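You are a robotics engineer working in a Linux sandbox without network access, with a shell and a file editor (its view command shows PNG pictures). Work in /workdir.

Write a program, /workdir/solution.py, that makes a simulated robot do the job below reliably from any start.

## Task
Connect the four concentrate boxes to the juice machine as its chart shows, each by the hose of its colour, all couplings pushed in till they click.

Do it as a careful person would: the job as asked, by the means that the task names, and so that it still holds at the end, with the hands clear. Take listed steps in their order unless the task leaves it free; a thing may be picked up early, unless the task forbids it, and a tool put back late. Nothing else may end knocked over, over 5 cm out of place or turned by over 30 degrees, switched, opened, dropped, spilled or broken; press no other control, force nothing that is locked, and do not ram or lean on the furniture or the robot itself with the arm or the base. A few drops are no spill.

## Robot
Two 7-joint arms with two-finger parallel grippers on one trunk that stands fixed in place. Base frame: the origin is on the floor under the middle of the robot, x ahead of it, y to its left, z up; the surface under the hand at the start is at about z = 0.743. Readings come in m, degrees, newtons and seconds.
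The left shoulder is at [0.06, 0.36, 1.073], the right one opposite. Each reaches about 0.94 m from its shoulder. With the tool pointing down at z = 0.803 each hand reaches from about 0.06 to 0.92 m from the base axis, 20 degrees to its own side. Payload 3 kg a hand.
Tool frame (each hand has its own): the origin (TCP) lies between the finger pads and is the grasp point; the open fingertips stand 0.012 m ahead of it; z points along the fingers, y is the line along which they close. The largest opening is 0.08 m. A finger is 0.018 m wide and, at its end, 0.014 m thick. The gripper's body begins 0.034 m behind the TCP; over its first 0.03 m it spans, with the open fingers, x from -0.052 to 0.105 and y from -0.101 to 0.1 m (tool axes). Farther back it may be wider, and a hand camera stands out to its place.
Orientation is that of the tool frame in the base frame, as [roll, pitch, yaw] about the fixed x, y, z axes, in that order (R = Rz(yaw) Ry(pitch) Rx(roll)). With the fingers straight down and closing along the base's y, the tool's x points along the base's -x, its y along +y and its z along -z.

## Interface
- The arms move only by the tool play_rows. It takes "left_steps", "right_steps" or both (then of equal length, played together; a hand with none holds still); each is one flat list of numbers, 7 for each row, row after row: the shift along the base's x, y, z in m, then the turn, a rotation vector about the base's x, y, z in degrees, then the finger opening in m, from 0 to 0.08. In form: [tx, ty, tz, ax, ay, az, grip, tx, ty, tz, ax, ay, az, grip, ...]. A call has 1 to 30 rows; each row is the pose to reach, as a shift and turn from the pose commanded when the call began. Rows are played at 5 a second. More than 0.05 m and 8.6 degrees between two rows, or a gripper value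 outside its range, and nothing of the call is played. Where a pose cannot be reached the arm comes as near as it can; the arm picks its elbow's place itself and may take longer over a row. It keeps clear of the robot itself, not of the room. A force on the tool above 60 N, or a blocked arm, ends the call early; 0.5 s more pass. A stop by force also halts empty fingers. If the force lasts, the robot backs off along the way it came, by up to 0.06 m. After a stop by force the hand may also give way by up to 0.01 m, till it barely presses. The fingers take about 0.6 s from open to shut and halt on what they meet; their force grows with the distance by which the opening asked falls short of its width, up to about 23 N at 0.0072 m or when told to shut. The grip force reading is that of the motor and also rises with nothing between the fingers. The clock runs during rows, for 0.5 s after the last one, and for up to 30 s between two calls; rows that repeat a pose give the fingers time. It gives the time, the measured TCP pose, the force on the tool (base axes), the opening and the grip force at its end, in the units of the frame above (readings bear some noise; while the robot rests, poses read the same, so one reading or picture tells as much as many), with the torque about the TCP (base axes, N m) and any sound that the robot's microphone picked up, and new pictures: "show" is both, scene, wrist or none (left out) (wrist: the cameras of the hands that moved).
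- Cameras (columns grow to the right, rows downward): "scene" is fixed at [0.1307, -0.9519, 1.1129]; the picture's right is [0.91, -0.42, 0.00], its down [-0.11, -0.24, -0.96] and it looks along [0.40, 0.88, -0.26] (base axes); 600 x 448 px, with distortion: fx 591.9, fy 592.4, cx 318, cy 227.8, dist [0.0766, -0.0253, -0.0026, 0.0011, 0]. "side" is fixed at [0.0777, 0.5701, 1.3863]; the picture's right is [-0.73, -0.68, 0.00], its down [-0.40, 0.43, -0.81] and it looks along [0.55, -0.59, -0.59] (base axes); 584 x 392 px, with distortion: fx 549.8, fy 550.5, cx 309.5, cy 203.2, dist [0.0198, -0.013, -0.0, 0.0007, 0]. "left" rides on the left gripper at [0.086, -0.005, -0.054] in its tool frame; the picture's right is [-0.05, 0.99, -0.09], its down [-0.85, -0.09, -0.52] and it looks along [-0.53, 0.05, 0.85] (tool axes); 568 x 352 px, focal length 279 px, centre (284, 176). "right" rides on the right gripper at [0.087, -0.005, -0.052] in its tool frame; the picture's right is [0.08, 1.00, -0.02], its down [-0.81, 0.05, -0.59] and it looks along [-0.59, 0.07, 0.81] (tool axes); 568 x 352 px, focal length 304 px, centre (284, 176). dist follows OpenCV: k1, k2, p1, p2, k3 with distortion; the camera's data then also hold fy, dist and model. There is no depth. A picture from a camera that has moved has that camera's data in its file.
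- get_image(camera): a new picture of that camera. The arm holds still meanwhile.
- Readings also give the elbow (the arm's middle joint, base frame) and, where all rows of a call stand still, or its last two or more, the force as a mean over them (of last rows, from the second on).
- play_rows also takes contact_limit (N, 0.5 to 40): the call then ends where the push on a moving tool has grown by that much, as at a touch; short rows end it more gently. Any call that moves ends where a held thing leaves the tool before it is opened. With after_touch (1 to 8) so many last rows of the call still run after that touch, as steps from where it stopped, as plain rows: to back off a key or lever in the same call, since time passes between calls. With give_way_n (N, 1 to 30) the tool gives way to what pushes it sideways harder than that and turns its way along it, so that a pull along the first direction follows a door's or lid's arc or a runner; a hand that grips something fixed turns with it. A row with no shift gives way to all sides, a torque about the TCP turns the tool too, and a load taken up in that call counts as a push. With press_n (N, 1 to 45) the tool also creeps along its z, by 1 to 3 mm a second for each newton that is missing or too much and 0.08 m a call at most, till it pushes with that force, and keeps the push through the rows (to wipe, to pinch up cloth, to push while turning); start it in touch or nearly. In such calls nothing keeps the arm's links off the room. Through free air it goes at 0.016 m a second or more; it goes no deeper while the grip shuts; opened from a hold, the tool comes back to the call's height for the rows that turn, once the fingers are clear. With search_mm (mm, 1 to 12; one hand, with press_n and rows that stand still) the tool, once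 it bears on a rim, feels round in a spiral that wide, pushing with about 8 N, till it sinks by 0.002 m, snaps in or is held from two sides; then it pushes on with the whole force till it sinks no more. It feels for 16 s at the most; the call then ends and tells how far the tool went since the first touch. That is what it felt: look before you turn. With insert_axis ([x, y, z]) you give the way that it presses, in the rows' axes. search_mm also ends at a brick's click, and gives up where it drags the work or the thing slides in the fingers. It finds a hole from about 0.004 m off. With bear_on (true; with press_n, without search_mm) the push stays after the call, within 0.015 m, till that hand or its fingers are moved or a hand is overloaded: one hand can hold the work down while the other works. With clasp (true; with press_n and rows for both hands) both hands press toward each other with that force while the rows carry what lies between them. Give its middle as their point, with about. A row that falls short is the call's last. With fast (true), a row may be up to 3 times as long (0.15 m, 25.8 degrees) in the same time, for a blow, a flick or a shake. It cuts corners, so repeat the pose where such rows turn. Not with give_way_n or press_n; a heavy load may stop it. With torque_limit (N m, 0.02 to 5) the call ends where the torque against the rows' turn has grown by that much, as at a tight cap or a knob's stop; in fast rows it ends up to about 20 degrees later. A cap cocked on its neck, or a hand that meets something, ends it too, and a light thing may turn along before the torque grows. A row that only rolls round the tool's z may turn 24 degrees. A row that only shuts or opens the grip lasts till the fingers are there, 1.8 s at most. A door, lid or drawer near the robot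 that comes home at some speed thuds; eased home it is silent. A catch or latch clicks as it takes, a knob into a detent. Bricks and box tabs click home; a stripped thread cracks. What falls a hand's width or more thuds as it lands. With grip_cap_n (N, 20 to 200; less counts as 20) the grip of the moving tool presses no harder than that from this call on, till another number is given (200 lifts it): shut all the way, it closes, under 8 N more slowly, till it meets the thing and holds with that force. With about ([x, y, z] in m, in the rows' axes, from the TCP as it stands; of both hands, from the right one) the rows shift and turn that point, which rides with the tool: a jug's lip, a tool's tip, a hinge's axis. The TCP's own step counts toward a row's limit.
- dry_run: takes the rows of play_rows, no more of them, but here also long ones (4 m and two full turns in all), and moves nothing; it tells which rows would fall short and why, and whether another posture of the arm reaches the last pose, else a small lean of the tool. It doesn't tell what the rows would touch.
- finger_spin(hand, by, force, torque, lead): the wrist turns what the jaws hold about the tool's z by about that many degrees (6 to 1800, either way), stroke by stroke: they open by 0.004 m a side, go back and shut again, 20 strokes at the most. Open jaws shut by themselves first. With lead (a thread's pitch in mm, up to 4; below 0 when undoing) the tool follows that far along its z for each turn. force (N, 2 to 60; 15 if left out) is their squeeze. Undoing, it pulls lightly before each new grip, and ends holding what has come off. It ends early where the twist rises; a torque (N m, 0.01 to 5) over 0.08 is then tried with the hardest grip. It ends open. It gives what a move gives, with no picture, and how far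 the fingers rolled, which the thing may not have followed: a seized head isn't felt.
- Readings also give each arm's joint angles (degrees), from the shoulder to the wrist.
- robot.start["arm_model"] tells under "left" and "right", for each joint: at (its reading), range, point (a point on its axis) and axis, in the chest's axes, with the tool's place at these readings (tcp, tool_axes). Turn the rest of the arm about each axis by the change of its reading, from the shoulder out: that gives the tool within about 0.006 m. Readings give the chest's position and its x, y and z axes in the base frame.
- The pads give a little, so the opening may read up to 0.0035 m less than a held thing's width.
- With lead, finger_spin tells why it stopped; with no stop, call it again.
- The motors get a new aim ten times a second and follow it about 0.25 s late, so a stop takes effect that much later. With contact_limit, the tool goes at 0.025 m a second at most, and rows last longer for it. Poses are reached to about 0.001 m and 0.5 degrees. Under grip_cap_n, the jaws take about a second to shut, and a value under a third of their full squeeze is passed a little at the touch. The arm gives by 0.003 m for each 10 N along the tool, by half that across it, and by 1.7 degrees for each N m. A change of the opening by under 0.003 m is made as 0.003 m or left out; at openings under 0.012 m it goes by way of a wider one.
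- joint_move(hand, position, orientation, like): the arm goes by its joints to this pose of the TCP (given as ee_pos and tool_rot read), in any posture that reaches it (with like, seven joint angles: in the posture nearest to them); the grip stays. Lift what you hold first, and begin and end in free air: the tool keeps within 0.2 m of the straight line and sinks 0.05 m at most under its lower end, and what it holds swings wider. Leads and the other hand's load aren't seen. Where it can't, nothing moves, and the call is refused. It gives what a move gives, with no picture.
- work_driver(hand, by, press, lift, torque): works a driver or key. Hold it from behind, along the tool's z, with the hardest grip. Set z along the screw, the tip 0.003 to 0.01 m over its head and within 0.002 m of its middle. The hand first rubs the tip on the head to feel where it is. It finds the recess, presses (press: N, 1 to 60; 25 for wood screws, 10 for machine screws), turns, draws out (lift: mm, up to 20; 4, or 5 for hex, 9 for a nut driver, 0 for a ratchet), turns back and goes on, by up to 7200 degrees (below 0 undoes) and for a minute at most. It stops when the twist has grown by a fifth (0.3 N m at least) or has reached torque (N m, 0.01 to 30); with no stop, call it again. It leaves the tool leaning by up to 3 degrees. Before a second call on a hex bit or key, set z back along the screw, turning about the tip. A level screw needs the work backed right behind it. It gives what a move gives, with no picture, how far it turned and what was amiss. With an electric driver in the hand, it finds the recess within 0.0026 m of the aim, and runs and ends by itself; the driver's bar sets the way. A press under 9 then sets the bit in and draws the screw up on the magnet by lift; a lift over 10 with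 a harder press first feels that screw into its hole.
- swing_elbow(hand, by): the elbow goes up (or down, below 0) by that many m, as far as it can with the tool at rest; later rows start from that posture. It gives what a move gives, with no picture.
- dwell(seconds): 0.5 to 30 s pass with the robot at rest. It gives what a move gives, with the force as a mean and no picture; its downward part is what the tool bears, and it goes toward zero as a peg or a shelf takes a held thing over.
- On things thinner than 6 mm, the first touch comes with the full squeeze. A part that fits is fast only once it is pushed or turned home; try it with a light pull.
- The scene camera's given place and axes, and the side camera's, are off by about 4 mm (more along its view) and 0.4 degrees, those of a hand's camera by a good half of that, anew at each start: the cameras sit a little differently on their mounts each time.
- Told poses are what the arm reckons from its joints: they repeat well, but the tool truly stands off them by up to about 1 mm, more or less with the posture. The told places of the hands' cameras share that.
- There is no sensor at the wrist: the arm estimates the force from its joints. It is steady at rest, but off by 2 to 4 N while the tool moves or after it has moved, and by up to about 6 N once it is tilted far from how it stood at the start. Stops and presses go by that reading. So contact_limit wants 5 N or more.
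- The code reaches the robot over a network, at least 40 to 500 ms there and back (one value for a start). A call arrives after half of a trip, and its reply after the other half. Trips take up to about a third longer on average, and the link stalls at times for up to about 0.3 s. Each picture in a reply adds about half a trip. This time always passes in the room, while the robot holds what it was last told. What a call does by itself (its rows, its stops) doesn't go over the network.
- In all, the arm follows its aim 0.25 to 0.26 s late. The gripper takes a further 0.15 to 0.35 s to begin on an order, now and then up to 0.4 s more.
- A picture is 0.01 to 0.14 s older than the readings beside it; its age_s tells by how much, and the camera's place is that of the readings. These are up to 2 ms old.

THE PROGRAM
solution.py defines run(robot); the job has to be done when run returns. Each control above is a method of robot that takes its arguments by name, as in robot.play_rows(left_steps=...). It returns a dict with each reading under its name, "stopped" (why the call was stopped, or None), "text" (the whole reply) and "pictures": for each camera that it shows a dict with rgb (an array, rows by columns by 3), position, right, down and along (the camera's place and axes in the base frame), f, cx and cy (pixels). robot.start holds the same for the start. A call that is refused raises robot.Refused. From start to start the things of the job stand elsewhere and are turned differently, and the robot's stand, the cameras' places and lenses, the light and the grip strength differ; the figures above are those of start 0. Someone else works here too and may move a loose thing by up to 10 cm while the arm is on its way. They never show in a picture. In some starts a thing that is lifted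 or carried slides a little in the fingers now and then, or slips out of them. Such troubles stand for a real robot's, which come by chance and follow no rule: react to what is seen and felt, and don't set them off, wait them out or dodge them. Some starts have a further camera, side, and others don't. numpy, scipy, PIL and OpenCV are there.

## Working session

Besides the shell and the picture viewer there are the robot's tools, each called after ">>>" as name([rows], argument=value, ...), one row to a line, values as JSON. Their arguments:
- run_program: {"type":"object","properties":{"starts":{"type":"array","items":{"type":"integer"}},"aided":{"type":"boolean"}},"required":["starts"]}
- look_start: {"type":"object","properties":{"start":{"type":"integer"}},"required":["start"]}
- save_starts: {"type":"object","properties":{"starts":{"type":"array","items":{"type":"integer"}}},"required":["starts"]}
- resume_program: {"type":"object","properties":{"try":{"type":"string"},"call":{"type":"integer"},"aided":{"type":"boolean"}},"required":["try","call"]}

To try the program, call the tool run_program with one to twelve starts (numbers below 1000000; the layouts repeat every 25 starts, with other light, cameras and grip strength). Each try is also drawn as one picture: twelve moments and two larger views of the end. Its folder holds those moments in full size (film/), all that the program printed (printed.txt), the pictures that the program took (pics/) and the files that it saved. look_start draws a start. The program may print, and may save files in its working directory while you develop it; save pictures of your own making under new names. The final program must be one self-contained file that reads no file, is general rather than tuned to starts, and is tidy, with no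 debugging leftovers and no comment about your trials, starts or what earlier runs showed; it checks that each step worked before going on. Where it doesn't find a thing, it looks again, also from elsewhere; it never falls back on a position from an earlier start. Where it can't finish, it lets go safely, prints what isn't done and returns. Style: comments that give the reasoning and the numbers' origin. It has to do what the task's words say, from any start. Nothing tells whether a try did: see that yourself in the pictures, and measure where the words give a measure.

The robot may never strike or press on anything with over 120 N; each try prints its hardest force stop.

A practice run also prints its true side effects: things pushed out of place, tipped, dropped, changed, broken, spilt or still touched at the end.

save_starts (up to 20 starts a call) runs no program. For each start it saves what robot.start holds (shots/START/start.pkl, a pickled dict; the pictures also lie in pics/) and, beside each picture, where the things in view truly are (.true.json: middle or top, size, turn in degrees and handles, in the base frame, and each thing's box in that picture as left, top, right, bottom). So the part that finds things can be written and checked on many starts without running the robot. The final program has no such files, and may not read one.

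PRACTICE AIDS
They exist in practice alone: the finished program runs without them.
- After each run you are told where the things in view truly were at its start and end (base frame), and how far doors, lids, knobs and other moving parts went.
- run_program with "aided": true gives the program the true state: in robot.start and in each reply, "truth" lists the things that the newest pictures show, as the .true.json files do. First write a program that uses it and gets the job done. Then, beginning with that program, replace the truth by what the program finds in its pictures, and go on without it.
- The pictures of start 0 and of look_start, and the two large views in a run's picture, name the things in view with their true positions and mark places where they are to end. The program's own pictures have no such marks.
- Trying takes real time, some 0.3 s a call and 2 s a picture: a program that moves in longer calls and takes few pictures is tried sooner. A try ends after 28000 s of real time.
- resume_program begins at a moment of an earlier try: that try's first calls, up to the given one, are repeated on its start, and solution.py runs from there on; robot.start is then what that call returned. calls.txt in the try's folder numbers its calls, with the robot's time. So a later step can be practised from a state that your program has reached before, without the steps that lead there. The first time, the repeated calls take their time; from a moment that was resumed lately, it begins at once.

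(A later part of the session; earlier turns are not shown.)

```bash
cd /workdir && cat src/c_move.py src/d_push.py
```

```text
# ------------------------------------------------------------------------------------ moving

FINGERS_DOWN = Rotation.from_euler("y", 180, degrees=True)
OVER_BOXES, TRAVEL_HEIGHT = 0.16, 0.25  # from where the gripper's body, and the whole hand, clears them


@dataclass
class Pose:
    """A tool pose. The fingers point down and lean by tilt toward the heading, by roll to its
    left; they close across the heading, and the camera trails behind."""
    at: np.ndarray
    heading: float
    tilt: float = 0.0
    roll: float = 0.0

    @property
    def rotation(self):
        angles = [self.heading, -self.tilt, self.roll]
        return Rotation.from_euler("ZYX", angles, degrees=True) * FINGERS_DOWN

    def shifted(self, by):
        return Pose(self.at + by, self.heading, self.tilt, self.roll)

    def at_height(self, z):
        return self.shifted((z - self.at[2]) * UP)

    def upright(self, z):
        """With the fingers straight down and the hand over the same ground. The arm travels and
        turns like this: a leaning hand takes the wrist through its straight pose, where it flips."""
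        return Pose(self.at - self.tilt / 1000 * direction(self.heading), self.heading).at_height(z)

    def way_to(self, goal, step):
        """Poses up to the goal, at most step m and 8 degrees apart (a row may turn 8.6)."""
        start, end = (np.array([*pose.at, pose.heading, pose.tilt, pose.roll]) for pose in (self, goal))
        change = end - start
        turn = np.hypot(abs(change[3]) + abs(change[5]), change[4])
        count = int(max(np.linalg.norm(change[:3]) / step, turn / 8)) + 1
        return [Pose(row[:3], *row[3:]) for row in np.linspace(start, end, count + 1)[1:]]


def camera_pose(place, heading, tilt):
    """The tool pose that puts the hand's camera at a place."""
    pose = Pose(np.asarray(place), heading, tilt)
    return pose.shifted(-pose.rotation.apply([0.086, -0.005, -0.053]))


def camera_outline(at, heading, tilt):
    return rectangle(at, heading, -0.12 - tilt / 1000, -0.03, 0.048)


def hand_room(at, heading, tilt, obstacles):
    """How far a low hand stays off some obstacles. Its outline from above was found by touch: the
    wide body, a lug in front of it and the camera behind; higher up, the wrist leans out further."""
    parts = (rectangle(at, heading, -0.035 - tilt / 900, 0.03 - tilt / 1100, 0.102),
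             rectangle(at, heading, 0, 0.053 - tilt / 1000, 0.025),
             camera_outline(at, heading, tilt))
    wrist = rectangle(at, heading + 180 * (tilt >= 0), abs(tilt) / 600, 0.07 + abs(tilt) / 220, 0.07)
    return np.min([gap(part, obstacles) for part in parts] + [gap(wrist, [CABINET])], 0)


class Arms:
    """The robot, moved by poses in a frame, with its latest readings."""

    def __init__(self, robot):
        self.robot, self.last = robot, robot.start
        self.model = robot.start["arm_model"]
        self.frame = Frame(np.zeros(3))
        self.opening = dict.fromkeys(HANDS, 0.08)
        self.heard = {"snap": 0, "pop": 0}  # couplings that went home, and that came off

    def pose(self, hand):
        rotation = Rotation.from_euler("xyz", self.last[f"{hand}_tool_rot"], degrees=True)
        heading, pitch, roll = (rotation * FINGERS_DOWN.inv()).as_euler("ZYX", degrees=True)
        at = self.frame.local(self.last[f"{hand}_ee_pos"])
        return Pose(at, self.unwound(hand, at, heading - self.frame.heading), -pitch, roll)

    def gap(self, hand):
        return self.last[f"{hand}_finger_gap"]

    def force(self, hand):
        return self.frame.axes @ self.last[f"{hand}_force"]

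    def shoulder(self, hand):
        return self.frame.local(np.add(self.last["chest position"], self.model[hand]["point"][0]))

    def easy_heading(self, hand, at):
        """The heading at which the wrist's last joint is in mid range: with the fingers down, that
        joint reads the heading less the bearing from the shoulder, mirrored on the right."""
        return HANDS[hand] * np.mean(self.model[hand]["range"][-1]) + heading_of(at - self.shoulder(hand))

    def unwound(self, hand, at, heading):
        """The same heading, as the number that the wrist gets to without passing its limit."""
        easy = self.easy_heading(hand, at)
        return easy + wrap(heading - easy)

    def reserve(self, hand, at, heading, tilt):
        """How far inside the arm's reach poses lie, in m; a degree of the wrist counts as 1 mm.
        The lengths and angles are those of the arm's model, with the elbow up."""
        lean = np.radians(tilt)
        flange = at - 0.207 * (np.sin(lean) * direction(heading) - np.cos(lean) * UP)
        twist = np.abs(wrap(heading - self.easy_heading(hand, flange)))
        span = flange - self.shoulder(hand)
        outward = np.arctan(np.tan(lean) * np.cos(np.radians(heading - heading_of(span))))
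        ahead = np.hypot(span[..., 0], span[..., 1]) - 0.088 * np.cos(outward)
        down = 0.088 * np.sin(outward) - span[..., 2]
        stretch = np.hypot(ahead, down)  # to the wrist, by an upper arm of 0.327 and a forearm of 0.393
        slope = np.arctan2(down, ahead) + np.arccos(np.minimum(1, (stretch + 0.0475 / stretch) / 0.786))
        bend = np.degrees(slope + outward) + 12 - 90  # backward, from the forearm's axis
        return np.min([0.703 - stretch, stretch - 0.22, (152 - twist) / 1000, (28 - bend) / 1000], 0)

    def access(self, hand, at, heading, tilt):
        """The reserve at poses and, for low ones, at the upright poses that the hand comes down from."""
        over = (at - tilt / 1000 * direction(heading)) * [1, 1, 0] + TRAVEL_HEIGHT * UP
        above = np.where(at[..., 2] < OVER_BOXES, self.reserve(hand, over, heading, 0), np.inf)
        return np.minimum(self.reserve(hand, at, heading, tilt), above)

    def play(self, paths, step=0.045, hold=0, **options):
        """Take each hand through its poses, then rest for hold rows. False if one fell short."""
        rows = {}
        for hand, path in paths.items():
            rows[hand] = [self.pose(hand)]
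            for goal in path:
                goal = Pose(goal.at, self.unwound(hand, goal.at, goal.heading), goal.tilt, goal.roll)
                rows[hand] += rows[hand][-1].way_to(goal, step)
        count = max(map(len, rows.values())) + hold
        # 20 rows a call keep its whole turn under the 180 degrees that a rotation vector can tell.
        for first in range(1, count, 20):
            call = {}
            for hand, poses in rows.items():
                poses = poses + poses[-1:] * (count - len(poses))
                start = poses[first - 1]
                call[f"{hand}_steps"] = [
                    float(number) for pose in poses[first:first + 20] for number in (
                        *(pose.at - start.at) @ self.frame.axes,
                        *(pose.rotation * start.rotation.inv()).as_rotvec(degrees=True) @ self.frame.axes,
                        self.opening[hand])]
            self.last = self.robot.play_rows(**call, **options)
            trace_call(self, paths, options, first + 20 >= count)  #dev
            for sound, line in itertools.product(self.heard, self.last["text"].splitlines()):
                self.heard[sound] += "heard" in line and sound in line
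            if self.last["stopped"] or "out of reach" in self.last["text"]:
                return False
        return True

    def move(self, hand, *path, **options):
        return self.play({hand: path}, **options)

    def feel(self, hand, *path):
        """Move slowly, as is due among things, and stop at a touch or a taut hose."""
        return self.move(hand, *path, step=0.02, contact_limit=11)

    def grip(self, hand, opening):
        self.opening[hand] = opening
        self.move(hand, hold=1)

    def untwist(self, hand, pose):
        """Rows let the upper arm and forearm drift about their own axes, in the end to their limits.
        In free air, take up a pose with a posture like the one at the start."""
        twists = np.take(self.last[f"{hand}_joint angles"], [2, 4])
        miss = self.pose(hand).at - pose.at
        if (np.abs(twists).max() > 25 or np.linalg.norm(miss) > 0.01) and max(miss[0], -miss[2]) < 0.12:
            rotation = Pose(pose.at, pose.heading + self.frame.heading, pose.tilt).rotation
            with contextlib.suppress(self.robot.Refused):
                self.last = self.robot.joint_move(
                    hand=hand, position=self.frame.world(pose.at).tolist(),
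                    orientation=rotation.as_euler("xyz", degrees=True).tolist(), like=self.model[hand]["at"])
            log('  untwist', hand, twists); trace_call(self, {hand: [pose]}, {})  #dev

    def picture(self, hand):
        reply = self.robot.get_image(camera=hand)
        trace_picture(self, hand, reply)  #dev
        return reply["pictures"][hand]


# ------------------------------------------------------------------- planning pushes on boxes
# A box slides at 8 to 17 N and a coupling takes up to 20 N to click, so each box has to stand
# square against the rail. It is too wide to grip; the shut fingertips push it there.

# Tilt and height of the pushing tool: low, or else with the gripper's body above the boxes and
# only the fingers beside them. Any but the lowest push could tip a box over its long edge.
PUSH_STYLES = ((42, 0.08), (42, 0.11), (25, 0.178), (8, 0.172), (-25, 0.178))
# The hand is always turned off the face's normal, so that one finger touches, with its corner. That
# holds by friction up to a slant of about 40 degrees; two fingers flat on a face chatter and skid.
PUSH_SKEWS, PUSH_SLANTS = (-60, -35, -18, 18, 35, 60), (-38, -28, -15, 0, 15, 28, 38)
PUSH_STEP, RUN_UP = 0.005, 3  # a push starts so many steps, twice the cameras' error, off the box
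FRICTION_RADIUS = 0.095  # a box bears on its corners
LONGEST_SPAN = 0.465  # from port to socket; the hose is 0.52 m long and needs two bends


@dataclass
class Push:
    colour: str
    hand: str
    opening: float
    touch: np.ndarray
    path: list  # of tool poses, a step apart
    result: Frame
    effort: float


def slot_limits(port):
    """Between which y a box is in reach of its hose and has at least 2 cm of rail behind it."""
    outmost = RAIL_END_Y + BOX_WIDTH / 2 - 0.02
    return np.clip(PORT_Y[port] + np.array([-1, 1]) * LONGEST_SPAN, -outmost, outmost)


def dot(a, b):
    return (a * b).sum(-1)


def cross(a, b):
    return a[..., 0] * b[..., 1] - a[..., 1] * b[..., 0]


def turned(points, heading):
    return points[..., :1] * direction(heading) + points[..., 1:2] * direction(heading + 90)


def hind_corner(place, heading):
    """From a box's middle to the corner that meets the rail or a foot first, and the slack left there."""
    corners = np.array([BOX_DEPTH * direction(heading) + BOX_WIDTH * direction(heading + side) for side in (90, -90)]) / 2
    x, y, _ = np.moveaxis(place + corners, -1, 0)
    slack = np.where(np.abs(y) < FOOT_END_Y, FOOT_X, RAIL_X) - x
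    return np.where((slack[0] < slack[1])[..., None], *corners), slack.min(0)


def is_backed(place, heading, turn=2, play=0.005):
    """Whether a box stands square against the rail or a foot."""
    return (np.abs(heading) < turn) & (hind_corner(place, heading)[1] < play)


def held_back(shift, spin, corner, facing, touching):
    """What a wall that faces some way leaves of a box's motion: it holds the corner that touches it
    still, or lets it slip with a friction of 0.7 (35 degrees)."""
    lever, normal = np.cross(UP, corner) / FRICTION_RADIUS, direction(facing)
    speed = shift + np.cross(UP, corner) * spin[:, None]
    holding = lever * (dot(lever, speed) / (1 + dot(lever, lever)))[:, None] - speed
    way = direction(facing + np.clip(wrap(heading_of(holding) - facing), -35, 35))
    size = -dot(speed, normal) / (dot(way, normal) + dot(lever, normal) * dot(lever, way))
    reaction = way * (np.maximum(size, 0) * touching)[:, None]
    return shift + reaction, spin + cross(corner, reaction) / FRICTION_RADIUS ** 2


def slide(box, contacts, forces):
    """Places and headings, step by step, of a box that is pushed slowly at each of some points in
    some direction (both in its own frame), and the share of the push that still moves it. It moves
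    along the sum of the forces and turns by their torque over the square of the friction radius."""
    place, heading = np.tile(box.origin, (len(forces), 1)), np.full(len(forces), float(box.heading))
    track, outward = [(place, heading, np.ones(len(forces)))], np.copysign(90, box.origin[1])
    for _ in range(44):
        shift, arm = direction(heading + forces), turned(contacts, heading)
        spin = cross(arm, shift) / FRICTION_RADIUS ** 2
        # The inner rear corner may meet the machine's side.
        inner = (BOX_DEPTH * direction(heading) + BOX_WIDTH * direction(heading - outward)) / 2
        on_side = gap(rectangle(place + inner, 0, 0, 0, 0), [CABINET]) < 0.002
        shift, spin = held_back(shift, spin, inner, outward, on_side)
        # With the hind corner past the rail's end, that end meets the box's back, or nothing does.
        corner, slack = hind_corner(place, heading)
        past = np.maximum(0, np.abs((place + corner)[:, 1]) - RAIL_END_Y + 0.012) * np.sign(place[:, 1])
        missed = past * heading > 0
        inset = (past * ~missed)[:, None] * direction(heading + 90)
        shift, spin = held_back(shift, spin, corner - inset, 180, (slack + inset[:, 0] < 0) & ~missed)
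        ease = np.hypot(np.linalg.norm(shift, axis=1), spin * FRICTION_RADIUS)
        # A box wedges between both, and hooks behind the rail's end unless that corner comes forward.
        ease *= ~(on_side & (dot(shift + np.cross(UP, inner) * spin[:, None], direction(outward)) < -0.1))
        ease *= ~(missed & (slack < 0.007) & (shift[:, 0] - corner[:, 1] * spin > -0.3))
        scale = PUSH_STEP / np.maximum(np.linalg.norm(shift + np.cross(UP, arm) * spin[:, None], axis=1), 0.4)
        place, heading = place + shift * scale[:, None], heading + np.degrees(spin * scale)
        track.append((place, heading, ease))
    return map(np.array, zip(*track))


def work_left(colour, place, heading, others, ports):
    """About how many pushes a box still needs."""
    def slot(place, heading):  # pushed on its front, it slides to the rail and turns about its corner
        corner, slack = hind_corner(place, heading)
        return (place + corner)[..., 1] + slack * np.sin(np.radians(heading)) + cross(corner, direction(heading))

    y = slot(place, heading)
    allowed = np.clip(np.copysign(np.maximum(np.abs(y), CABINET[4] + BOX_WIDTH / 2), y), *slot_limits(ports[colour]))
    astray = np.abs(y - allowed)
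    done = is_backed(place, heading) & (astray < 0.005)
    for other in others:  # a box that still has to turn needs more room
        astray += np.maximum(0, BOX_WIDTH + np.abs(heading) / 3000 - np.abs(allowed - slot(other.origin, other.heading)))
    return np.where(done, 0, 1.5 + np.abs(heading) / 30 + astray / 0.03)


def good_pushes(arms, colour, boxes, ports, tried):
    """The most promising pushes on one box that keep box and hand clear of everything else."""
    faces, contacts, slants = [], [], []
    for face, share, slant in itertools.product((0, 90, -90, 180), (-1, -0.5, 0, 0.5, 1), PUSH_SLANTS):
        depth, width = (BOX_DEPTH, BOX_WIDTH) if face % 180 == 0 else (BOX_WIDTH, BOX_DEPTH)
        contacts.append(turned(np.array([-depth / 2, share * (width / 2 - 0.018)]), face))
        faces.append(face)
        slants.append(slant)
    faces, contacts, slants = np.array(faces), np.array(contacts), np.array(slants)
    place, heading, ease = slide(boxes[colour], contacts, faces + slants)
    others = [box for name, box in boxes.items() if name != colour]
    obstacles = [box_outline(box.origin, box.heading) for box in others] + [CABINET]
    # Where there is no other way, a box may nudge its neighbour aside or glance off the machine.
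    overlap = np.maximum.accumulate(np.maximum(0, 0.002 - gap(box_outline(place, heading), obstacles + [PORT_BLOCK])))
    # A slanted push would slip then.
    free = (ease > 0.5) & (overlap < np.where(np.abs(slants) > 20, 0.003, 0.035)) & (np.abs(heading) < 85)
    free &= (np.abs(place[..., 1]) < np.maximum(EDGE_Y - 0.065, np.abs(place[0, :, 1]) + 0.001))
    touch, facing = place + turned(contacts, heading), heading + faces
    # Where a wall takes part of the push, the finger has to lead by the arm's give, or it slips.
    touch += 0.012 * np.maximum.accumulate(ramp(ease, 1, 0))[..., None] * direction(facing)
    travel = PUSH_STEP * np.arange(len(place))[:, None]
    # A push across a box could tip it over unless it is low, or short and at an end, where it turns it.
    across, nudge = np.abs(np.sin(np.radians(faces + slants))), (np.abs(contacts[:, 0]) > 0.05) & (travel < 0.042)
    toil = np.maximum.accumulate(ramp(ease, 0.65, 0.5))
    left = work_left(colour, place, heading, others, ports)
    hand = "left" if boxes[colour].origin[1] > 0 else "right"
    options = []
    for (tilt, height), skew in itertools.product(PUSH_STYLES, PUSH_SKEWS):
        aim, opening = facing + skew, 0.04 if height < OVER_BOXES else 0.004  # spread out past the lug
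        at = touch - fingertip_lead(abs(tilt)) * direction(aim) + height * UP
        at += np.sign(skew) * (opening / 2 + 0.012) * direction(aim + 90)
        everything = obstacles + [box_outline(place, heading)] + [PORT_BLOCK] * (height < 0.1)
        if height < OVER_BOXES:
            clear = (hand_room(at, aim, tilt, everything) > 0.005) & (at[..., 0] < RAIL_X)
        else:
            clear = gap(rectangle(at, aim, -0.03 - tilt / 2500, 0.012, 0.02), obstacles) > 0.006
            clear &= tilt < 15 or gap(camera_outline(at, aim, tilt), everything) > 0  # leaning lowers it
        clear &= (hand_room(at, aim, tilt, [CABINET]) > 0.012) & ((height * across < 0.085) | nudge)
        possible = np.logical_and.accumulate(free & clear & (arms.access(hand, at, aim, tilt) > 0))
        effort = 0.6 + 2 * travel + (slants / 42) ** 4 + abs(skew) / 300 + 5 * height + overlap / 0.025
        effort += toil * (1 + (slants / 15) ** 2) + 0.5 * (height > 0.1) * across
        # A box that turns less than foreseen mustn't come to lie flat on the fingers.
        effort += ramp(np.sign(skew) * (heading[0] - heading), abs(skew) - 15, abs(skew))
        effort += ramp(np.abs(place[..., 1]), RAIL_END_Y - 0.02, RAIL_END_Y + 0.04)
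        for push in tried:  # if it could be made again, it has come to nothing
            effort += np.linalg.norm(touch[0] - push.touch, axis=1) < 0.012
            effort += np.linalg.norm(at[0] - push.path[RUN_UP].at, axis=1) < 0.012
        # Pushes shorter than the cameras' error might not touch at all.
        total = np.where(possible & ((travel > 0.012) | (left == 0)), left + effort, np.inf)
        options += [(total[end, k], k, end, at, aim, tilt, opening, effort[end, k])
                    for k, end in enumerate(total.argmin(0)) if np.isfinite(total[end, k])]
    pushes = {}
    for _, k, end, at, aim, tilt, opening, effort in sorted(options, key=lambda option: option[0]):
        # One push for each face and sense of turning keeps the choice varied.
        kind = (faces[k], np.round((heading[end, k] - heading[0, k]) / 15), np.round(place[end, k, 1] / 0.025))
        if kind not in pushes and len(pushes) < 16:
            path = [Pose(at[i, k], aim[i, k], tilt) for i in range(end + 1)]
            path[:0] = [path[0].shifted(i * PUSH_STEP * direction(facing[0, k])) for i in range(-RUN_UP, 0)]
            pushes[kind] = Push(colour, hand, opening, touch[0, k], path, Frame(place[end, k], heading[end, k]), effort)
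    return pushes.values()


def fingertip_lead(tilt):
    """How far the fingertips' front edge stands ahead of the TCP."""
    return 0.012 * np.sin(np.radians(tilt)) + 0.009 * np.cos(np.radians(tilt))


def plan_pushes(arms, boxes, movable, ports, tried):
    """A short series of pushes that backs the movable boxes, or gets nearest to it: a best-first search."""
    def plan(pushes, state):
        left = sum(work_left(colour, state[colour].origin, state[colour].heading,
                             [box for name, box in state.items() if name != colour], ports)
                   for colour in movable)
        return 1.2 * left + sum(push.effort for push in pushes), left, pushes, state

    def cell(state):
        return tuple(np.round([[*state[colour].origin / 0.02, state[colour].heading / 10] for colour in movable]).flat)

    queue, visited = [plan([], boxes)], {}
    while queue and len(visited) < 80:
        queue.sort(key=lambda entry: entry[0])
        cost, left, pushes, state = queue.pop(0)
        if left == 0:
            return pushes
        if cell(state) not in visited:
            visited[cell(state)] = (cost if pushes else np.inf, pushes)
            queue += [plan(pushes + [push], {**state, colour: push.result})
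                      for colour in movable for push in good_pushes(arms, colour, state, ports, tried)]
    return min(visited.values(), key=lambda entry: entry[0])[1]
```

```bash
cd /workdir && cat src/e_bench.py src/f_grip.py
```

```text
# ---------------------------------------------------------------------- looking at the table

# When a look fails, the next one is taken from this much elsewhere.
VIEW_SHIFTS = np.array([[0, 0, 0], [-0.04, 0.08, 0.06], [0.03, -0.08, 0.04]])
# The same, to the left and upward, for tries at a hole; the search finds it from 4 mm off.
AIMS = ((0, 0.001), (0, -0.001), (0.004, 0.001), (-0.004, 0.001), (0, 0.005))


class Unfinished(Exception):
    """The job can't be taken any further."""


@dataclass(frozen=True)
class End:
    """One end of a hose, named for where it belongs: at the "machine" or at its "box"."""
    colour: str
    goal: str

    @property
    def other(self):
        return End(self.colour, "box" if self.goal == "machine" else "machine")


ENDS = [End(colour, goal) for colour in COLOURS for goal in ("machine", "box")]


class Bench:
    """What is known of the things on the table, and the looks that tell it."""

    def __init__(self, arms):
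        self.arms = arms
        self.casts, self.offsets = dict.fromkeys(HANDS, 1.0), dict.fromkeys(HANDS, 0.0)
        self.ports, self.boxes = {}, {}  # by colour
        self.loose = {}  # the frames of the couplings that lie about, by end
        self.clicked = set()  # the ends that were heard to go home
        self.plugged = set()  # those of them that are still seen there
        self.views = []  # of the hoses as they now lie
        self.aims = {end: itertools.cycle(AIMS) for end in ENDS}

    def hole(self, end):
        """The frame of the port or socket for an end; x leads into it."""
        if end.goal == "machine":
            return Frame(np.array([0, PORT_Y[self.ports[end.colour]], HOLE_HEIGHT]))
        box = self.boxes[end.colour]
        return Frame(box.world([-BOX_DEPTH / 2, 0, HOLE_HEIGHT]), box.heading)

    def place_box(self, colour, socket):
        self.boxes[colour] = Frame(socket.world([BOX_DEPTH / 2, 0, 0]) * [1, 1, 0], socket.heading)
        NOTE['boxes'] = {c: (b.origin, b.heading) for c, b in self.boxes.items()}  #dev

    def side(self, end):
        """1 for the end that belongs on its hose's left, -1 for the other."""
        return np.sign(self.hole(end).origin[1] - self.hole(end.other).origin[1])

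    def obstacles(self):
        """The outlines of all that a low hand has to keep off."""
        stubs = [rectangle(hole.origin, hole.heading, -0.042, 0, 0.011) for hole in map(self.hole, self.plugged)]
        return [CABINET, PORT_BLOCK] + stubs + [box_outline(box.origin, box.heading) for box in self.boxes.values()]

    def view(self, hand):
        return View(self.arms.picture(hand), self.arms.frame, self.casts[hand], self.offsets[hand])

    def overview(self, tilt, shift):
        """A view of each half of the table from above its front edge."""
        self.arms.opening = dict.fromkeys(HANDS, 0.08)
        poses = {hand: camera_pose(shift + [-0.36, 0.27 * side, 0.5], 0, tilt) for hand, side in HANDS.items()}
        self.arms.play({hand: [pose] for hand, pose in poses.items()})
        for hand, pose in poses.items():
            self.arms.untwist(hand, pose)
        return [self.view(hand) for hand in HANDS]

    def locate_machine(self):
        """Find the machine, take up its frame and read its chart."""
        for shift in VIEW_SHIFTS:
            self.arms.frame = base = Frame(np.zeros(3))
            self.arms.play({hand: [Pose(shift + [0.45, 0.24 * side, 1.15], -22 * side, 38)]
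                            for hand, side in HANDS.items()})
            pictures = {hand: self.arms.picture(hand) for hand in HANDS}
            self.offsets = {hand: camera_offset(View(pictures[hand], base), self.arms.pose(hand)) for hand in HANDS}
            machine = find_machine([View(pictures[hand], base, offset=self.offsets[hand]) for hand in HANDS])
            log('machine', machine); NOTE['machine'] = machine and (machine.origin, machine.heading)  #dev
            if machine is None:
                continue
            self.arms.frame, self.casts = machine, dict.fromkeys(HANDS, 1.0)
            self.casts = dict(zip(HANDS, map(colour_cast, self.overview(-7, shift))))
            self.ports = read_chart([View(pictures[hand], machine, self.casts[hand], self.offsets[hand]) for hand in HANDS])
            log('ports', self.ports); NOTE['casts'] = self.casts; NOTE['offsets'] = self.offsets  #dev
            if self.ports:
                return
        raise Unfinished("the machine's chart can't be read")

    def locate_boxes(self):
        for shift in VIEW_SHIFTS:
            boxes = find_boxes(self.overview(17, shift))
            if boxes:
                self.boxes = boxes
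                NOTE['boxes'] = {c: (b.origin, b.heading) for c, b in boxes.items()}  #dev
                return
        raise Unfinished("the four boxes can't be made out")

    def add_view(self, view):
        """Keep a view of the hoses, without the colours of the chart and the boxes."""
        view.blank(grid([0.045, 0.4], [-0.16, 0.16], [0.05, 0.44]))
        for box in self.boxes.values():
            view.blank(box.world(grid([-0.084, 0.084], [-0.056, 0.056], [0.015, 0.195])))
        self.views.append(view)

    def check_plugged(self, views):
        """A click is trusted while anything of the coupling shows, since hoses may hide most of it.
        After a pop, the one that shows least has come off."""
        fills = {end: filling(views, end.colour, self.hole(end)) for end in self.clicked}
        emptiest = sorted(fills, key=fills.get)[:self.arms.heard["pop"]]
        self.arms.heard["pop"] = 0
        self.clicked -= {end for end in emptiest if fills[end] < 0.22}
        self.plugged = {end for end in self.clicked if fills[end] > 0.05}
        log('  filled', ' '.join('%.2f' % f for f in sorted(fills.values())))  #dev
        if self.plugged != fills.keys(): log('NOTE unseen', fills.keys() - self.plugged)  #dev

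    def locate_couplings(self, shift):
        views = self.overview(-7, shift)
        self.check_plugged(views)
        self.views, self.loose = [], {}
        for view in views:
            self.add_view(view)
        for colour in COLOURS:
            ends = sorted((end for end in ENDS if end.colour == colour and end not in self.plugged), key=self.side)
            fits = [(score, coupling) for view, side in zip(self.views, HANDS.values()) if ends
                    for score, coupling in fit_couplings(view, colour, np.array([-0.13, 0.28 * side, HEX_WIDTH / 2]),
                                                         steps(0, 345, 15), 0.24, 0.32, 0.002)
                    if not self.is_plugged(view, coupling)]
            found = [coupling for _, coupling in distinct(fits, 0.04)[:len(ends)]]
            if ends: log('couplings', colour, ['%.2f %.3f %.3f %d' % (s, *c.origin[:2], wrap(c.heading)) for s, c in distinct(fits, 0.04)[:3]])  #dev
            for coupling in found:
                rest = [other.origin for other in found if other is not coupling]
                far = rest[0] if rest else trace_hose(self.views, colour, coupling)[-1]
                self.loose[ends[-1] if coupling.origin[1] > far[1] else ends[0]] = coupling

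    def is_plugged(self, view, coupling):
        """Whether what seems to lie on the table is a plugged coupling higher up on the same ray."""
        ray = view.position - coupling.origin
        raised = coupling.origin + ray * (HOLE_HEIGHT - coupling.origin[2]) / ray[2]
        return any(np.linalg.norm(self.hole(end).world([-HEX_LENGTH / 2, 0, 0]) - raised) < 0.022
                   for end in self.plugged)

    def hose(self, end):
        """Points 1 cm apart from an end along its hose. An end that is hidden or hangs over the edge
        is reckoned from the other one, as if the unseen rest of the hose ran straight on."""
        if end in self.loose:
            return trace_hose(self.views, end.colour, self.loose[end])
        hole = self.hole(end.other)
        other = self.loose.get(end.other, Frame(hole.world([-HEX_LENGTH / 2, 0, 0]), hole.heading))
        seen = trace_hose(self.views, end.colour, other)
        rest = np.arange(1, 100 * HOSE_LENGTH + 5 - len(seen))
        return np.vstack([seen, seen[-1] + np.outer(rest, seen[-1] - seen[-2]) * [1, 1, 0]])[::-1]

    def look_at_socket(self, hand, end):
        """Correct a box's place by its socket, seen from straight ahead. False if it isn't there."""
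        hole = self.hole(end)
        self.arms.opening[hand] = 0.08
        self.approach(hand, Pose(hole.world([-0.17, 0, 0]), hole.heading))
        NOTE['hole'] = (hole.origin, hole.heading, end.colour)  #dev
        socket = find_socket(self.view(hand), hole)
        NOTE.pop('hole')  #dev
        if socket:
            self.place_box(end.colour, socket)
        return socket is not None

    def look_closer(self, hand, end, pose):
        """Look down on where an end is to be gripped. False if its coupling is no longer there."""
        self.arms.opening[hand] = 0.08
        self.approach(hand, pose)
        self.add_view(self.view(hand))
        view, coupling = self.views[-1], self.loose.get(end)
        if coupling is None or view.distance(coupling.world(grid([-0.03, 0.03], [-0.01, 0.01], 0))).max() > 1:
            return True
        fits = list(fit_couplings(view, end.colour, coupling.origin, coupling.heading + steps(-24, 24, 3), 0.02, 0.02, 0.001))
        log('closer', end, ['%.2f %.3f %.3f %d' % (s, *c.origin[:2], wrap(c.heading)) for s, c in fits])  #dev
        self.loose[end] = best_of(fits)
        return bool(fits)

    def approach(self, hand, pose):
        """Bring a hand over a pose, from the front so as to miss the machine; the other one makes room."""
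        other, = HANDS.keys() - {hand}
        aside = Pose(self.arms.frame.local([0.4, 0.55 * HANDS[other], 1.2]), 0)
        return self.arms.play({hand: way_out(pose)[:0:-1], other: [aside]})

    def descend(self, hand, pose):
        return self.approach(hand, pose) and self.arms.feel(hand, way_out(pose)[0], pose)

    def withdraw(self, hand):
        """Take an empty hand up by feel: a plugged hose that has caught on it could tip its box. If
        one has, the hand goes down again and slips out from under it."""
        arms, start = self.arms, self.arms.pose(hand)
        for way in (0, 90, -90, 180):
            if arms.feel(hand, *way_out(arms.pose(hand))):
                return
            if not arms.last["stopped"]:
                break
            log('NOTE hooked')  #dev
            low = start.shifted(0.01 * UP)
            arms.feel(hand, low, low.shifted(0.05 * direction(start.heading + way)))
        # The wrist can't right itself here; in free air the next overview will see to that.
        high = arms.pose(hand).at_height(0.4)
        arms.feel(hand, high, high.shifted(min(0, -0.25 - high.at[0]) * direction(0)))


def way_out(pose):
    """Upright, then straight up, then forward to pass the machine, and higher than a hose reaches.
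    Over the boxes the hand keeps its lean, without which it may not reach that far."""
    over = pose.upright(TRAVEL_HEIGHT)
    front = over.shifted([min(0, -0.12 - over.at[0]), 0, 0.06])
    if pose.at[2] > OVER_BOXES:
        return [pose, pose.at_height(TRAVEL_HEIGHT), front]
    return [pose.upright(pose.at[2] + 0.07), over, front]


# --------------------------------------------------------------------------- backing the boxes

def is_ready(bench, colour):
    """Whether a box may stay as it is: backed within the cameras' error, in reach of its hose, and
    square enough to leave the hand room at all holes near it."""
    box, (low, high) = bench.boxes[colour], slot_limits(bench.ports[colour])
    poses = [plug_pose(hole, NIPPLE_LENGTH) for hole in map(bench.hole, set(ENDS) - bench.plugged)]
    roomy = all(hand_room(pose.at, pose.heading, pose.tilt, bench.obstacles()) > 0.004
                for pose in poses if abs(pose.at[1] - box.origin[1]) < 0.19)
    return (is_backed(box.origin, box.heading, 14 if roomy else 3.5, 0.015)
            and all(low - 0.008 < y < high + 0.008 for _, y, _ in box.world(grid([-0.08, 0.08], 0, 0))))


def do_push(bench, push):
    arms, hand, rest = bench.arms, push.hand, push.path
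    arms.opening[hand] = push.opening
    if bench.descend(hand, rest[0]):
        # A box sticks and slips. At 8 mm a second its jerks stay small, and 30 N is more than it
        # needs. After a stop the push goes on from there, for as long as it gets further.
        while len(rest) > 1:
            if arms.move(hand, *rest[1:7], step=0.002, contact_limit=max(30 - np.linalg.norm(arms.force(hand)), 6)):
                rest = rest[6:]
                continue
            here = arms.pose(hand).at
            made = np.argmin([np.linalg.norm(pose.at - here) for pose in rest])
            rest = [pose.shifted((here - rest[made].at) * [0.5, 0.5, 0]) for pose in rest[made:]] if made else []
        first, touch, here = push.path[0], push.path[RUN_UP], arms.pose(hand)
        arms.move(hand, here.shifted(1.3 * turned(first.at - touch.at, here.heading - first.heading)), step=0.005)
    bench.withdraw(hand)


def back_boxes(bench, tried):
    """Find the boxes and push those that need it against the rail, with a new look after a push on each side."""
    while True:
        bench.locate_boxes()
        plans = []
        for side in HANDS.values():
            movable = [colour for colour, box in bench.boxes.items()
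                       if box.origin[1] * side > 0 and End(colour, "box") not in bench.plugged
                       and not is_ready(bench, colour) and sum(push.colour == colour for push in tried) < 9]
            if movable:
                plans.append(plan_pushes(bench.arms, bench.boxes, movable, bench.ports, tried))
                log('plan', ' ; '.join('%s z%d%s n%d > %.3f %.3f %.0f' % (p.colour, 100 * p.path[0].at[2], '*' * (p.opening > .02), len(p.path), *p.result.origin[:2], p.result.heading) for p in plans[-1]))  #dev
        if not any(plans):
            return
        for plan in filter(None, plans):
            do_push(bench, plan[0])
            tried.append(plan[0])


# ------------------------------------------------------------------------------ planning grips

# Leaning by 30 degrees, on the hexagon's rear 11 mm and with the fingertips just off the table,
# the gripper's lug stays 10 mm short of the face when the coupling is home.
PLUG_TILT, PLUG_GRIP = 30, np.array([-0.018, 0, 0.0065])


@dataclass
class Grip:
    hand: str
    pose: Pose
    opening: float
    set_down: Pose = None  # only for a grip that moves an end to where it can be taken for plugging
    lift: float = 0.0


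def plug_pose(hole, depth, y=0.0, z=0.0):
    """The tool pose that holds a coupling's nipple so deep in a hole."""
    return Pose(hole.world(PLUG_GRIP + [depth - NIPPLE_LENGTH - HEX_LENGTH / 2, y, z]), hole.heading, PLUG_TILT)


def tightness(bench, hand, at, heading, tilt):
    """From 0 to 1 as poses come within 3 cm of an obstacle or of the arm's limits; inf beyond."""
    margin = np.minimum(hand_room(at, heading, tilt, bench.obstacles()) - 0.006, bench.arms.access(hand, at, heading, tilt))
    return np.where(margin > 0, ramp(margin, 0.03, 0), np.inf)


def clutter(bench, colour, at, heading, half_length, half_width):
    """How many cm of hose of other colours lie in a rectangle round each place."""
    patch = grid(steps(-half_length, half_length, 0.003), steps(-half_width, half_width, 0.003), 0).reshape(-1, 3)
    points = at[:, None] * [1, 1, 0] + turned(patch, heading[:, None]) + HOSE_WIDTH * UP
    paint = ramp(paint_at(bench.views, set(COLOURS) - {colour}, points), 0.15, 0.6)
    return 100 * paint.sum(1) * 0.003 ** 2 / HOSE_WIDTH


def plug_trouble(bench, end, hand, place, heading, spare=0.0):
    """How awkward it is to plug couplings that lie so; above 1 it won't do."""
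    arms, hole, side = bench.arms, bench.hole(end), bench.side(end)
    at = place + turned(PLUG_GRIP, heading) + PLUG_GRIP[2] * UP
    # Turning the coupling the other way round to its hole would put a loop into the hose.
    no_loop = np.abs(side * arms.unwound(hand, at, heading) - 90) < 180
    reached = arms.reserve(hand, hole.world([-0.02, 0, 0]), hole.heading, PLUG_TILT) > 0
    trouble = 0.5 * tightness(bench, hand, at, heading, PLUG_TILT) + 2 * (overhang(at) > 0)
    trouble += clutter(bench, end.colour, place, heading, 0.024 + spare, 0.031 + spare)
    return np.where(no_loop & reached, trouble, np.inf)


def plug_grip(bench, end):
    """The grip that takes an end straight to its hole, or None."""
    if end not in bench.loose:
        return None
    coupling = bench.loose[end]
    midway = (coupling.origin + bench.hole(end).origin) / 2
    for hand in sorted(HANDS, key=lambda hand: np.linalg.norm(bench.arms.shoulder(hand) - midway)):
        if plug_trouble(bench, end, hand, coupling.origin[None], np.array([coupling.heading])) < 1:
            return Grip(hand, Pose(coupling.world(PLUG_GRIP), coupling.heading, PLUG_TILT), 0.034)
    return None


def fingertip_drop(tilt):
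    """How far the fingertips reach below the TCP."""
    return 0.012 * np.cos(np.radians(tilt)) + 0.009 * np.sin(np.radians(tilt))


def holds(bench, end, hose):
    """Ways to take hold of an end, as (cost, index of the hose's point, skew, grip): by the hexagon
    or by the hose, also askew, since the closing fingers turn either into line."""
    index = np.array([0, *range(4, min(len(hose) - 2, 35), 2)])
    seen = np.where(index, paint_at(bench.views, [end.colour], hose[None, index])[0] > 0.1, end in bench.loose)
    seen &= overhang(hose[index]) < 0.01
    along = heading_of(hose[np.maximum(index - 1, 0)] - hose[index + 1])
    for hand, tilt, flip, skew in itertools.product(HANDS, (5, PLUG_TILT), (0, 180), (0, -20, 20, -40, 40)):
        heading, opening = along + flip + skew, 0.034 + abs(skew) / 1600
        at = hose[index] * [1, 1, 0] + (fingertip_drop(tilt) + 0.0005) * UP
        beside = clutter(bench, end.colour, at, heading, 0.015, opening / 2 + 0.014)
        cost = tightness(bench, hand, at, heading, tilt) + abs(skew) / 50 + tilt / 100 + index / 8
        cost += np.minimum(beside, 3) * np.where(index, 1.5, 0.4)
        # The hexagon is tall enough to be gripped over the top of a hose that lies beside it.
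        at[0, 2] += HOSE_WIDTH * (beside[0] > 0.3)
        for i in np.flatnonzero(seen & np.isfinite(cost)):
            yield cost[i], index[i], skew, Grip(hand, Pose(at[i], heading[i], tilt), opening, lift=0.08 + index[i] / 400)


def resting_place(bench, end, hose, index, skew, grip):
    """The best pose in which to let go of a hold, and its cost. The end rides along with the hand,
    while the hose swings about a point 0.3 m further on. It is too stiff to be shoved: it would
    spring back, or its other end go over the edge."""
    held, anchor = hose[index], hose[min(index + 30, len(hose) - 1)]
    shift = grid(steps(-0.21, 0.21, 0.015), steps(-0.22, 0.22, 0.02), 0).reshape(-1, 3)
    turn = wrap(heading_of(held + shift - anchor) - heading_of(held - anchor))
    place, facing = held + shift + turned(hose[0] - held, turn), heading_of(hose[0] - hose[1]) + turn
    at, heading = grip.pose.at + shift, grip.pose.heading - skew + turn
    stretch = np.linalg.norm(held + shift - anchor, axis=1) - np.linalg.norm(held - anchor)
    tied = end.other in bench.plugged
    cost = np.linalg.norm(shift, axis=1) / 0.2 + np.maximum(stretch / 0.1, -stretch / 0.025)
    cost += tightness(bench, grip.hand, at, heading, grip.pose.tilt) + overhang(place, 0.045 if tied else 0.07) / 0.012
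    start = bench.arms.unwound(grip.hand, grip.pose.at, grip.pose.heading)
    possible = np.isfinite(cost) & (np.abs(bench.arms.unwound(grip.hand, at, heading) - start) < 150)
    possible &= np.linalg.norm(shift, axis=1) > 0.025
    if tied:
        possible &= np.linalg.norm(place - bench.hole(end.other).origin, axis=1) < HOSE_LENGTH
    if not possible.any():
        return np.inf, None
    trouble = [plug_trouble(bench, end, hand, place[possible], facing[possible], 0.015) for hand in HANDS]
    cost = cost[possible] + 2 * np.min(trouble, 0)
    return cost.min(), Pose(at[possible][cost.argmin()], heading[possible][cost.argmin()], grip.pose.tilt)


def freeing_grip(bench, end, tried):
    """A grip that moves an end to where it can be taken for plugging, or None. Holds like those
    tried before count as worse."""
    def doubt(pose):
        return sum(1.5 for old in tried if np.linalg.norm(old.at - pose.at) < 0.025)

    hose = bench.hose(end)
    ranked = sorted(((cost + doubt(grip.pose), *rest, grip) for cost, *rest, grip in holds(bench, end, hose)),
                    key=lambda hold: hold[0])
    best, least = None, np.inf
    for cost, index, skew, grip in ranked[:4]:
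        more, grip.set_down = resting_place(bench, end, hose, index, skew, grip)
        log('  hold %.2f + %.2f at %d skew %d of %d' % (cost, more, index, skew, len(hose)))  #dev
        if cost + more < least:
            best, least = grip, cost + more
    return best
```

```bash
cd /workdir && cat src/g_job.py; cat src/dev_tail.py 2>/dev/null || ls src dev; cat dev/build.sh dev/ed.py
```

```text
# ------------------------------------------------------------------------------------- the job

def feel_table(bench):
    """Take the table's height by a light touch: grips need it to a millimetre, the cameras give three."""
    arms = bench.arms
    spots = grid(steps(-0.24, -0.12, 0.02), steps(-0.45, 0.45, 0.03), fingertip_drop(0)).reshape(-1, 3)
    headings = np.zeros(len(spots))
    cost = (tightness(bench, "left", spots, headings, 0) + np.abs(spots[:, 1] - 0.2)
            + clutter(bench, None, spots, headings, 0.03, 0.03))
    for spot in spots[np.argsort(cost)[:9:3]]:
        arms.opening["left"] = 0
        pose = Pose(spot, 0)
        touched = (bench.descend("left", pose.shifted(0.012 * UP))
                   and not arms.move("left", pose.shifted(-0.012 * UP), step=0.0015, contact_limit=6))
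        error = arms.pose("left").at[2] - spot[2]
        bench.withdraw("left")
        log('table', touched, error, arms.frame.origin[2] + error)  #dev
        if touched and abs(error) < 0.006:  # any more, and it was a hose
            arms.frame = Frame(arms.frame.origin + error * UP, arms.frame.heading)
            NOTE['machine'] = (arms.frame.origin, arms.frame.heading)  #dev
            return


def touch_down(arms, hand, pose):
    """The last of the way down, with a lighter touch; gives the distance that is left."""
    arms.move(hand, pose, step=0.003, contact_limit=7)
    return np.linalg.norm(arms.pose(hand).at - pose.at)


def holds_hexagon(arms, hand):
    return abs(arms.gap(hand) - HEX_WIDTH + 0.001) < 0.002  # the pads give by about 1 mm


def holds_any(arms, hand):
    return 0.002 < arms.gap(hand) < 0.03


def take(bench, grip):
    """Grip as planned. False if the fingers didn't get there or hold the wrong thing."""
    arms, hand = bench.arms, grip.hand
    arms.opening[hand] = grip.opening
    if not bench.descend(hand, grip.pose.shifted(0.025 * UP)):
        return False
    if touch_down(arms, hand, grip.pose) > (0.009 if grip.set_down else 0.004):
        return False
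    arms.grip(hand, 0)
    return (holds_any if grip.set_down else holds_hexagon)(arms, hand)


def set_down(arms, hand, poses, lift):
    """Put what is held down at the first of some poses that it gets to, or else where it is."""
    for pose in poses:
        height = pose.at[2] + lift
        if holds_any(arms, hand) and arms.feel(hand, arms.pose(hand).upright(height), pose.upright(height)):
            break
    else:
        pose = arms.pose(hand).at_height(pose.at[2] + HOSE_WIDTH)
    if holds_any(arms, hand) and arms.feel(hand, pose.shifted(0.025 * UP)):
        touch_down(arms, hand, pose.shifted(0.002 * UP))


def carry(arms, hand, hole):
    """Bring a held coupling before a hole, over the plugged ones; the hand turns only where its
    corners, 0.14 m out, miss the machine and the boxes."""
    held = arms.pose(hand)
    lifted, before = held.upright(0.1), plug_pose(hole, -0.03).upright(0.1)
    back = max(0, lifted.at[0] + 0.15) * ramp(abs(wrap(lifted.heading)), 15, 45)
    clear = lifted.shifted([-back, np.clip(before.at[1] - lifted.at[1], -back, back), 0])
    return arms.feel(hand, held.shifted(0.025 * UP), lifted, clear, before, plug_pose(hole, -0.016, 0, 0.015))


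def relax(arms, hand):
    """Take the load off a hand; the arm gives by about 0.25 mm for each newton."""
    arms.move(hand, arms.pose(hand).shifted(0.00025 * arms.force(hand)))


def push_in(arms, hand, hole, slack, aim):
    """Feel for a hole with the held coupling and push it in; a box may first slide back by its
    slack. True once it has clicked."""
    clicks, inward = arms.heard["snap"], direction(hole.heading)

    def clicked():
        return arms.heard["snap"] > clicks

    def entered():
        return (arms.pose(hand).at - plug_pose(hole, slack + 0.006).at) @ inward > 0

    def press(force, *path, **options):
        arms.move(hand, *path, press_n=force, insert_axis=list(inward @ arms.frame.axes), **options)
        log('  depth', hole.local(arms.pose(hand).at) - hole.local(plug_pose(hole, 0).at), clicked(), 'slack %.4f' % slack)  #dev

    def wiggle(force):
        # Any load from the side binds the nipple, so the hand gives way and circles about it.
        at, nipple = arms.pose(hand).at, 0.04 * inward - PLUG_GRIP[2] * UP
        circle = [Pose(at, hole.heading + 3 * np.sin(phase), PLUG_TILT + 3 * np.cos(phase))
                  for phase in np.linspace(0, 2 * np.pi, 13)]
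        if holds_any(arms, hand) and not clicked():
            press(force, *circle, Pose(at, hole.heading, PLUG_TILT), give_way_n=2, about=list(nipple @ arms.frame.axes))

    def regrip(pose):
        relax(arms, hand)
        arms.grip(hand, 0.026)
        arms.move(hand, pose, step=0.004)
        arms.grip(hand, 0)

    if not (holds_hexagon(arms, hand) and arms.feel(hand, plug_pose(hole, -0.015, *aim))):
        return False
    arms.move(hand, plug_pose(hole, slack + 0.02, *aim), step=0.003, contact_limit=7)
    for _ in range(2):  # the first search may only slide a box home against the rail
        if holds_any(arms, hand) and not (clicked() or entered()):
            press(18, hold=11, search_mm=6)
    if entered():
        sunk = arms.pose(hand)
        wiggle(30)
        wiggle(42)
        if holds_any(arms, hand) and not clicked():
            # The coupling may have slid back between the fingers: push it from behind its hexagon.
            arms.picture(hand); log('NOTE regrip')  #dev
            regrip(sunk.shifted(-0.016 * inward))
            wiggle(42)
            if not clicked():
                regrip(sunk.shifted(-0.004 * inward))
    if not clicked():
        arms.picture(hand)  #dev
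        arms.move(hand, arms.pose(hand).shifted(-0.03 * inward), step=0.005)
    return clicked()


def plug(bench, end, grip):
    """Plug a held end in, or else put it back: a search in vain leaves it askew in the fingers."""
    arms, hand, hole, box = bench.arms, grip.hand, bench.hole(end), bench.boxes[end.colour]
    slack = hind_corner(box.origin, box.heading)[1] if end.goal == "box" else 0.0
    bench.clicked.discard(end)
    if not (carry(arms, hand, hole) and push_in(arms, hand, hole, slack, next(bench.aims[end]))):
        log('plug', end, 'NONE')  #dev
        set_down(arms, hand, [grip.pose], 0.085)
        return False
    log('plug', end, 'CLICK')  #dev
    bench.clicked.add(end)
    relax(arms, hand)
    if end.goal == "box":
        moved = arms.pose(hand).at - plug_pose(hole, NIPPLE_LENGTH).at
        bench.place_box(end.colour, Frame(hole.origin + moved, hole.heading))
    return True


def next_move(bench, tried):
    """The end to work on next and the grip for it. A hose that is begun gets finished. Otherwise one
    that could fall off the table comes first, then the hindmost, to which plugged hoses would bar
    the way. Its box's end leads and draws the hose after it, where the other end would shove it."""
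    def rank(end):
        begun = end.other in bench.plugged
        places = np.array([bench.loose.get(either, bench.hole(either)).origin for either in (end, end.other)])
        setbacks = len(tried[end]) // 4 + (not begun) * (end.goal == "machine")
        setbacks += End(end.colour, "box") not in bench.plugged and not is_ready(bench, end.colour)
        return setbacks, not begun, -overhang(places, 0.035).max(), -places[:, 0].max(), len(tried[end])

    def is_open(end):
        pose = plug_pose(bench.hole(end), 0)
        return (end not in bench.plugged and len(tried[end]) < 12
                and {end, end.other} & (bench.loose.keys() | bench.plugged)
                and hand_room(pose.at, pose.heading, pose.tilt, bench.obstacles()) > 0)

    for end in sorted(filter(is_open, ENDS), key=rank):
        grip = plug_grip(bench, end) or freeing_grip(bench, end, tried[end])
        if grip:
            return end, grip
    return None, None


def work_on(bench, end, grip, tried):
    """Take one end a step further, planned anew after a closer look. False if that went wrong."""
    if not bench.look_closer(grip.hand, end, grip.pose):
        tried.append(grip.pose)
        return False
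    grip = plug_grip(bench, end) or freeing_grip(bench, end, tried) or grip
    log('GRIP', grip)  #dev
    tried.append(grip.pose)
    worked = take(bench, grip)
    if not worked: log('take failed')  #dev
    if worked and grip.set_down:
        set_down(bench.arms, grip.hand, [grip.set_down, grip.pose], grip.lift)
    elif worked:
        worked = plug(bench, end, grip)
    bench.arms.grip(grip.hand, grip.opening)
    bench.withdraw(grip.hand)
    return worked


def connect_all(bench):
    pushes, tried = [], {end: [] for end in ENDS}
    shifts = itertools.cycle(VIEW_SHIFTS)
    shift, worked = next(shifts), False
    for turn in range(26):
        # Whatever went wrong, a box may have been moved.
        boxes_fresh = not worked
        if boxes_fresh:
            back_boxes(bench, pushes)
        bench.locate_couplings(shift)
        if len(bench.plugged) == len(ENDS):
            return
        if turn == 0:
            feel_table(bench)
        end, grip = next_move(bench, tried)
        log('NEXT', end, grip)  #dev
        if end is None:
            shift, worked = next(shifts), False
            NOTE['idle'] = NOTE.get('idle', 0) + 1  #dev
            if NOTE['idle'] > 3: return  #dev
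        else:
            hole_known = end.goal == "machine" or bench.look_at_socket(grip.hand, end) or boxes_fresh
            worked = hole_known and work_on(bench, end, grip, tried[end])


def run(robot):
    bench = Bench(Arms(robot))
    try:
        bench.locate_machine()
        connect_all(bench)
    except Unfinished as reason:
        print(f"Stopped: {reason}.")
    for end in ENDS:
        if end not in bench.plugged:
            print(f"Not done: the {end.colour} hose isn't connected to the {end.goal}.")




import sys, pickle, time
_out = sys.stdout
_log = open('log.txt', 'w', buffering=1)
_n = [0, 0]
np.set_printoptions(precision=4, suppress=True, linewidth=200)
def log(*a): print(*a, file=_log)
def trace_call(arms, paths, options, final=True):
    l = arms.last; _n[1] += 1
    extra = [x[:150] for x in l['text'].split('\n') if not x.startswith(('left', 'right', 'chest', 'clock', 'pictures', 'truth', 'stop')) or 'reach' in x[:40] or 'clear' in x[:80]]
    options = {k: round(v) for k, v in options.items() if k not in ('insert_axis', 'about')}
    for h in paths:
        p = arms.pose(h)
        miss = np.linalg.norm(paths[h][-1].at - p.at) if len(paths[h]) and final else 0
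        log(f"  c{_n[1]} t{l['clock']} {h[0]}", p.at, '%.0f %.0f %.0f' % (p.heading, p.tilt, p.roll), 'F', l[h + '_force'], 'g', l[h + '_finger_gap'], 'J', ' '.join('%d' % l[h + '_joint angles'][k] for k in (2, 4, 5, 6)),
            'MISS %.3f' % miss if miss > .004 and not l['stopped'] else '', {k: v for k, v in options.items() if k != 'insert_axis'} or '', (l['stopped'] or '').split('): ')[-1][:60], extra or '')
def trace_picture(arms, hand, reply):
    _n[0] += 1; _n[1] += 1
    log(f'  c{_n[1]} real {time.strftime("%H:%M:%S")} picture p{_n[0]:03d}_{hand}')
    pickle.dump({'pic': reply['pictures'][hand], 'truth': reply.get('truth'), 'state': {k: v for k, v in arms.last.items() if k not in ('pictures', 'truth')}, 'note': dict(NOTE)}, open(f'p{_n[0]:03d}_{hand}.pkl', 'wb'))
NOTE = {}

Pose.__repr__ = lambda p: '(%.3f %.3f %.4f h%d t%d)' % (*p.at, wrap(p.heading), p.tilt)
End.__repr__ = lambda e: e.colour + '/' + e.goal
Grip.__repr__ = lambda g: f'{g.hand} {g.pose}' + (f' -> {g.set_down}' if g.set_down else '')
def resumed(robot, origin, heading):
    if 'arm_model' not in robot.start:
        robot.start['arm_model'] = pickle.load(open('/workdir/shots/0/start.pkl','rb'))['arm_model']
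    b = Bench(Arms(robot)); b.arms.frame = Frame(np.array(origin), heading)
    for h in HANDS: b.arms.opening[h] = round(b.arms.gap(h), 3)
    return b
#!/bin/bash
# dev build: sources + logging tail (+ optional extra file); "final" strips the dev lines
cd /workdir
if [ "$1" = final ]; then
  cat src/[a-z]_*.py | grep -v '#dev$' | sed -e :a -e '/^\n*$/{$d;N;ba' -e '}' > solution.py
else
  cat src/[a-z]_*.py src/dev_tail.py $1 > solution.py
fi
python -m py_compile solution.py && wc -l solution.py; rm -rf __pycache__
def sub(f,*pairs):
    f='src/'+f if '/' not in f else f
    s=open(f).read()
    for a,b in zip(pairs[::2],pairs[1::2]):
        assert s.count(a)==1,(f,a,s.count(a)); s=s.replace(a,b)
    open(f,'w').write(s)
def between(f,a,b,new):
    """replace from a up to (not including) b"""
    f='src/'+f; s=open(f).read(); assert s.count(a)==1,(a,s.count(a)); i=s.index(a); j=s.index(b,i+len(a)) if b else len(s)
    open(f,'w').write(s[:i]+new+s[j:])
```

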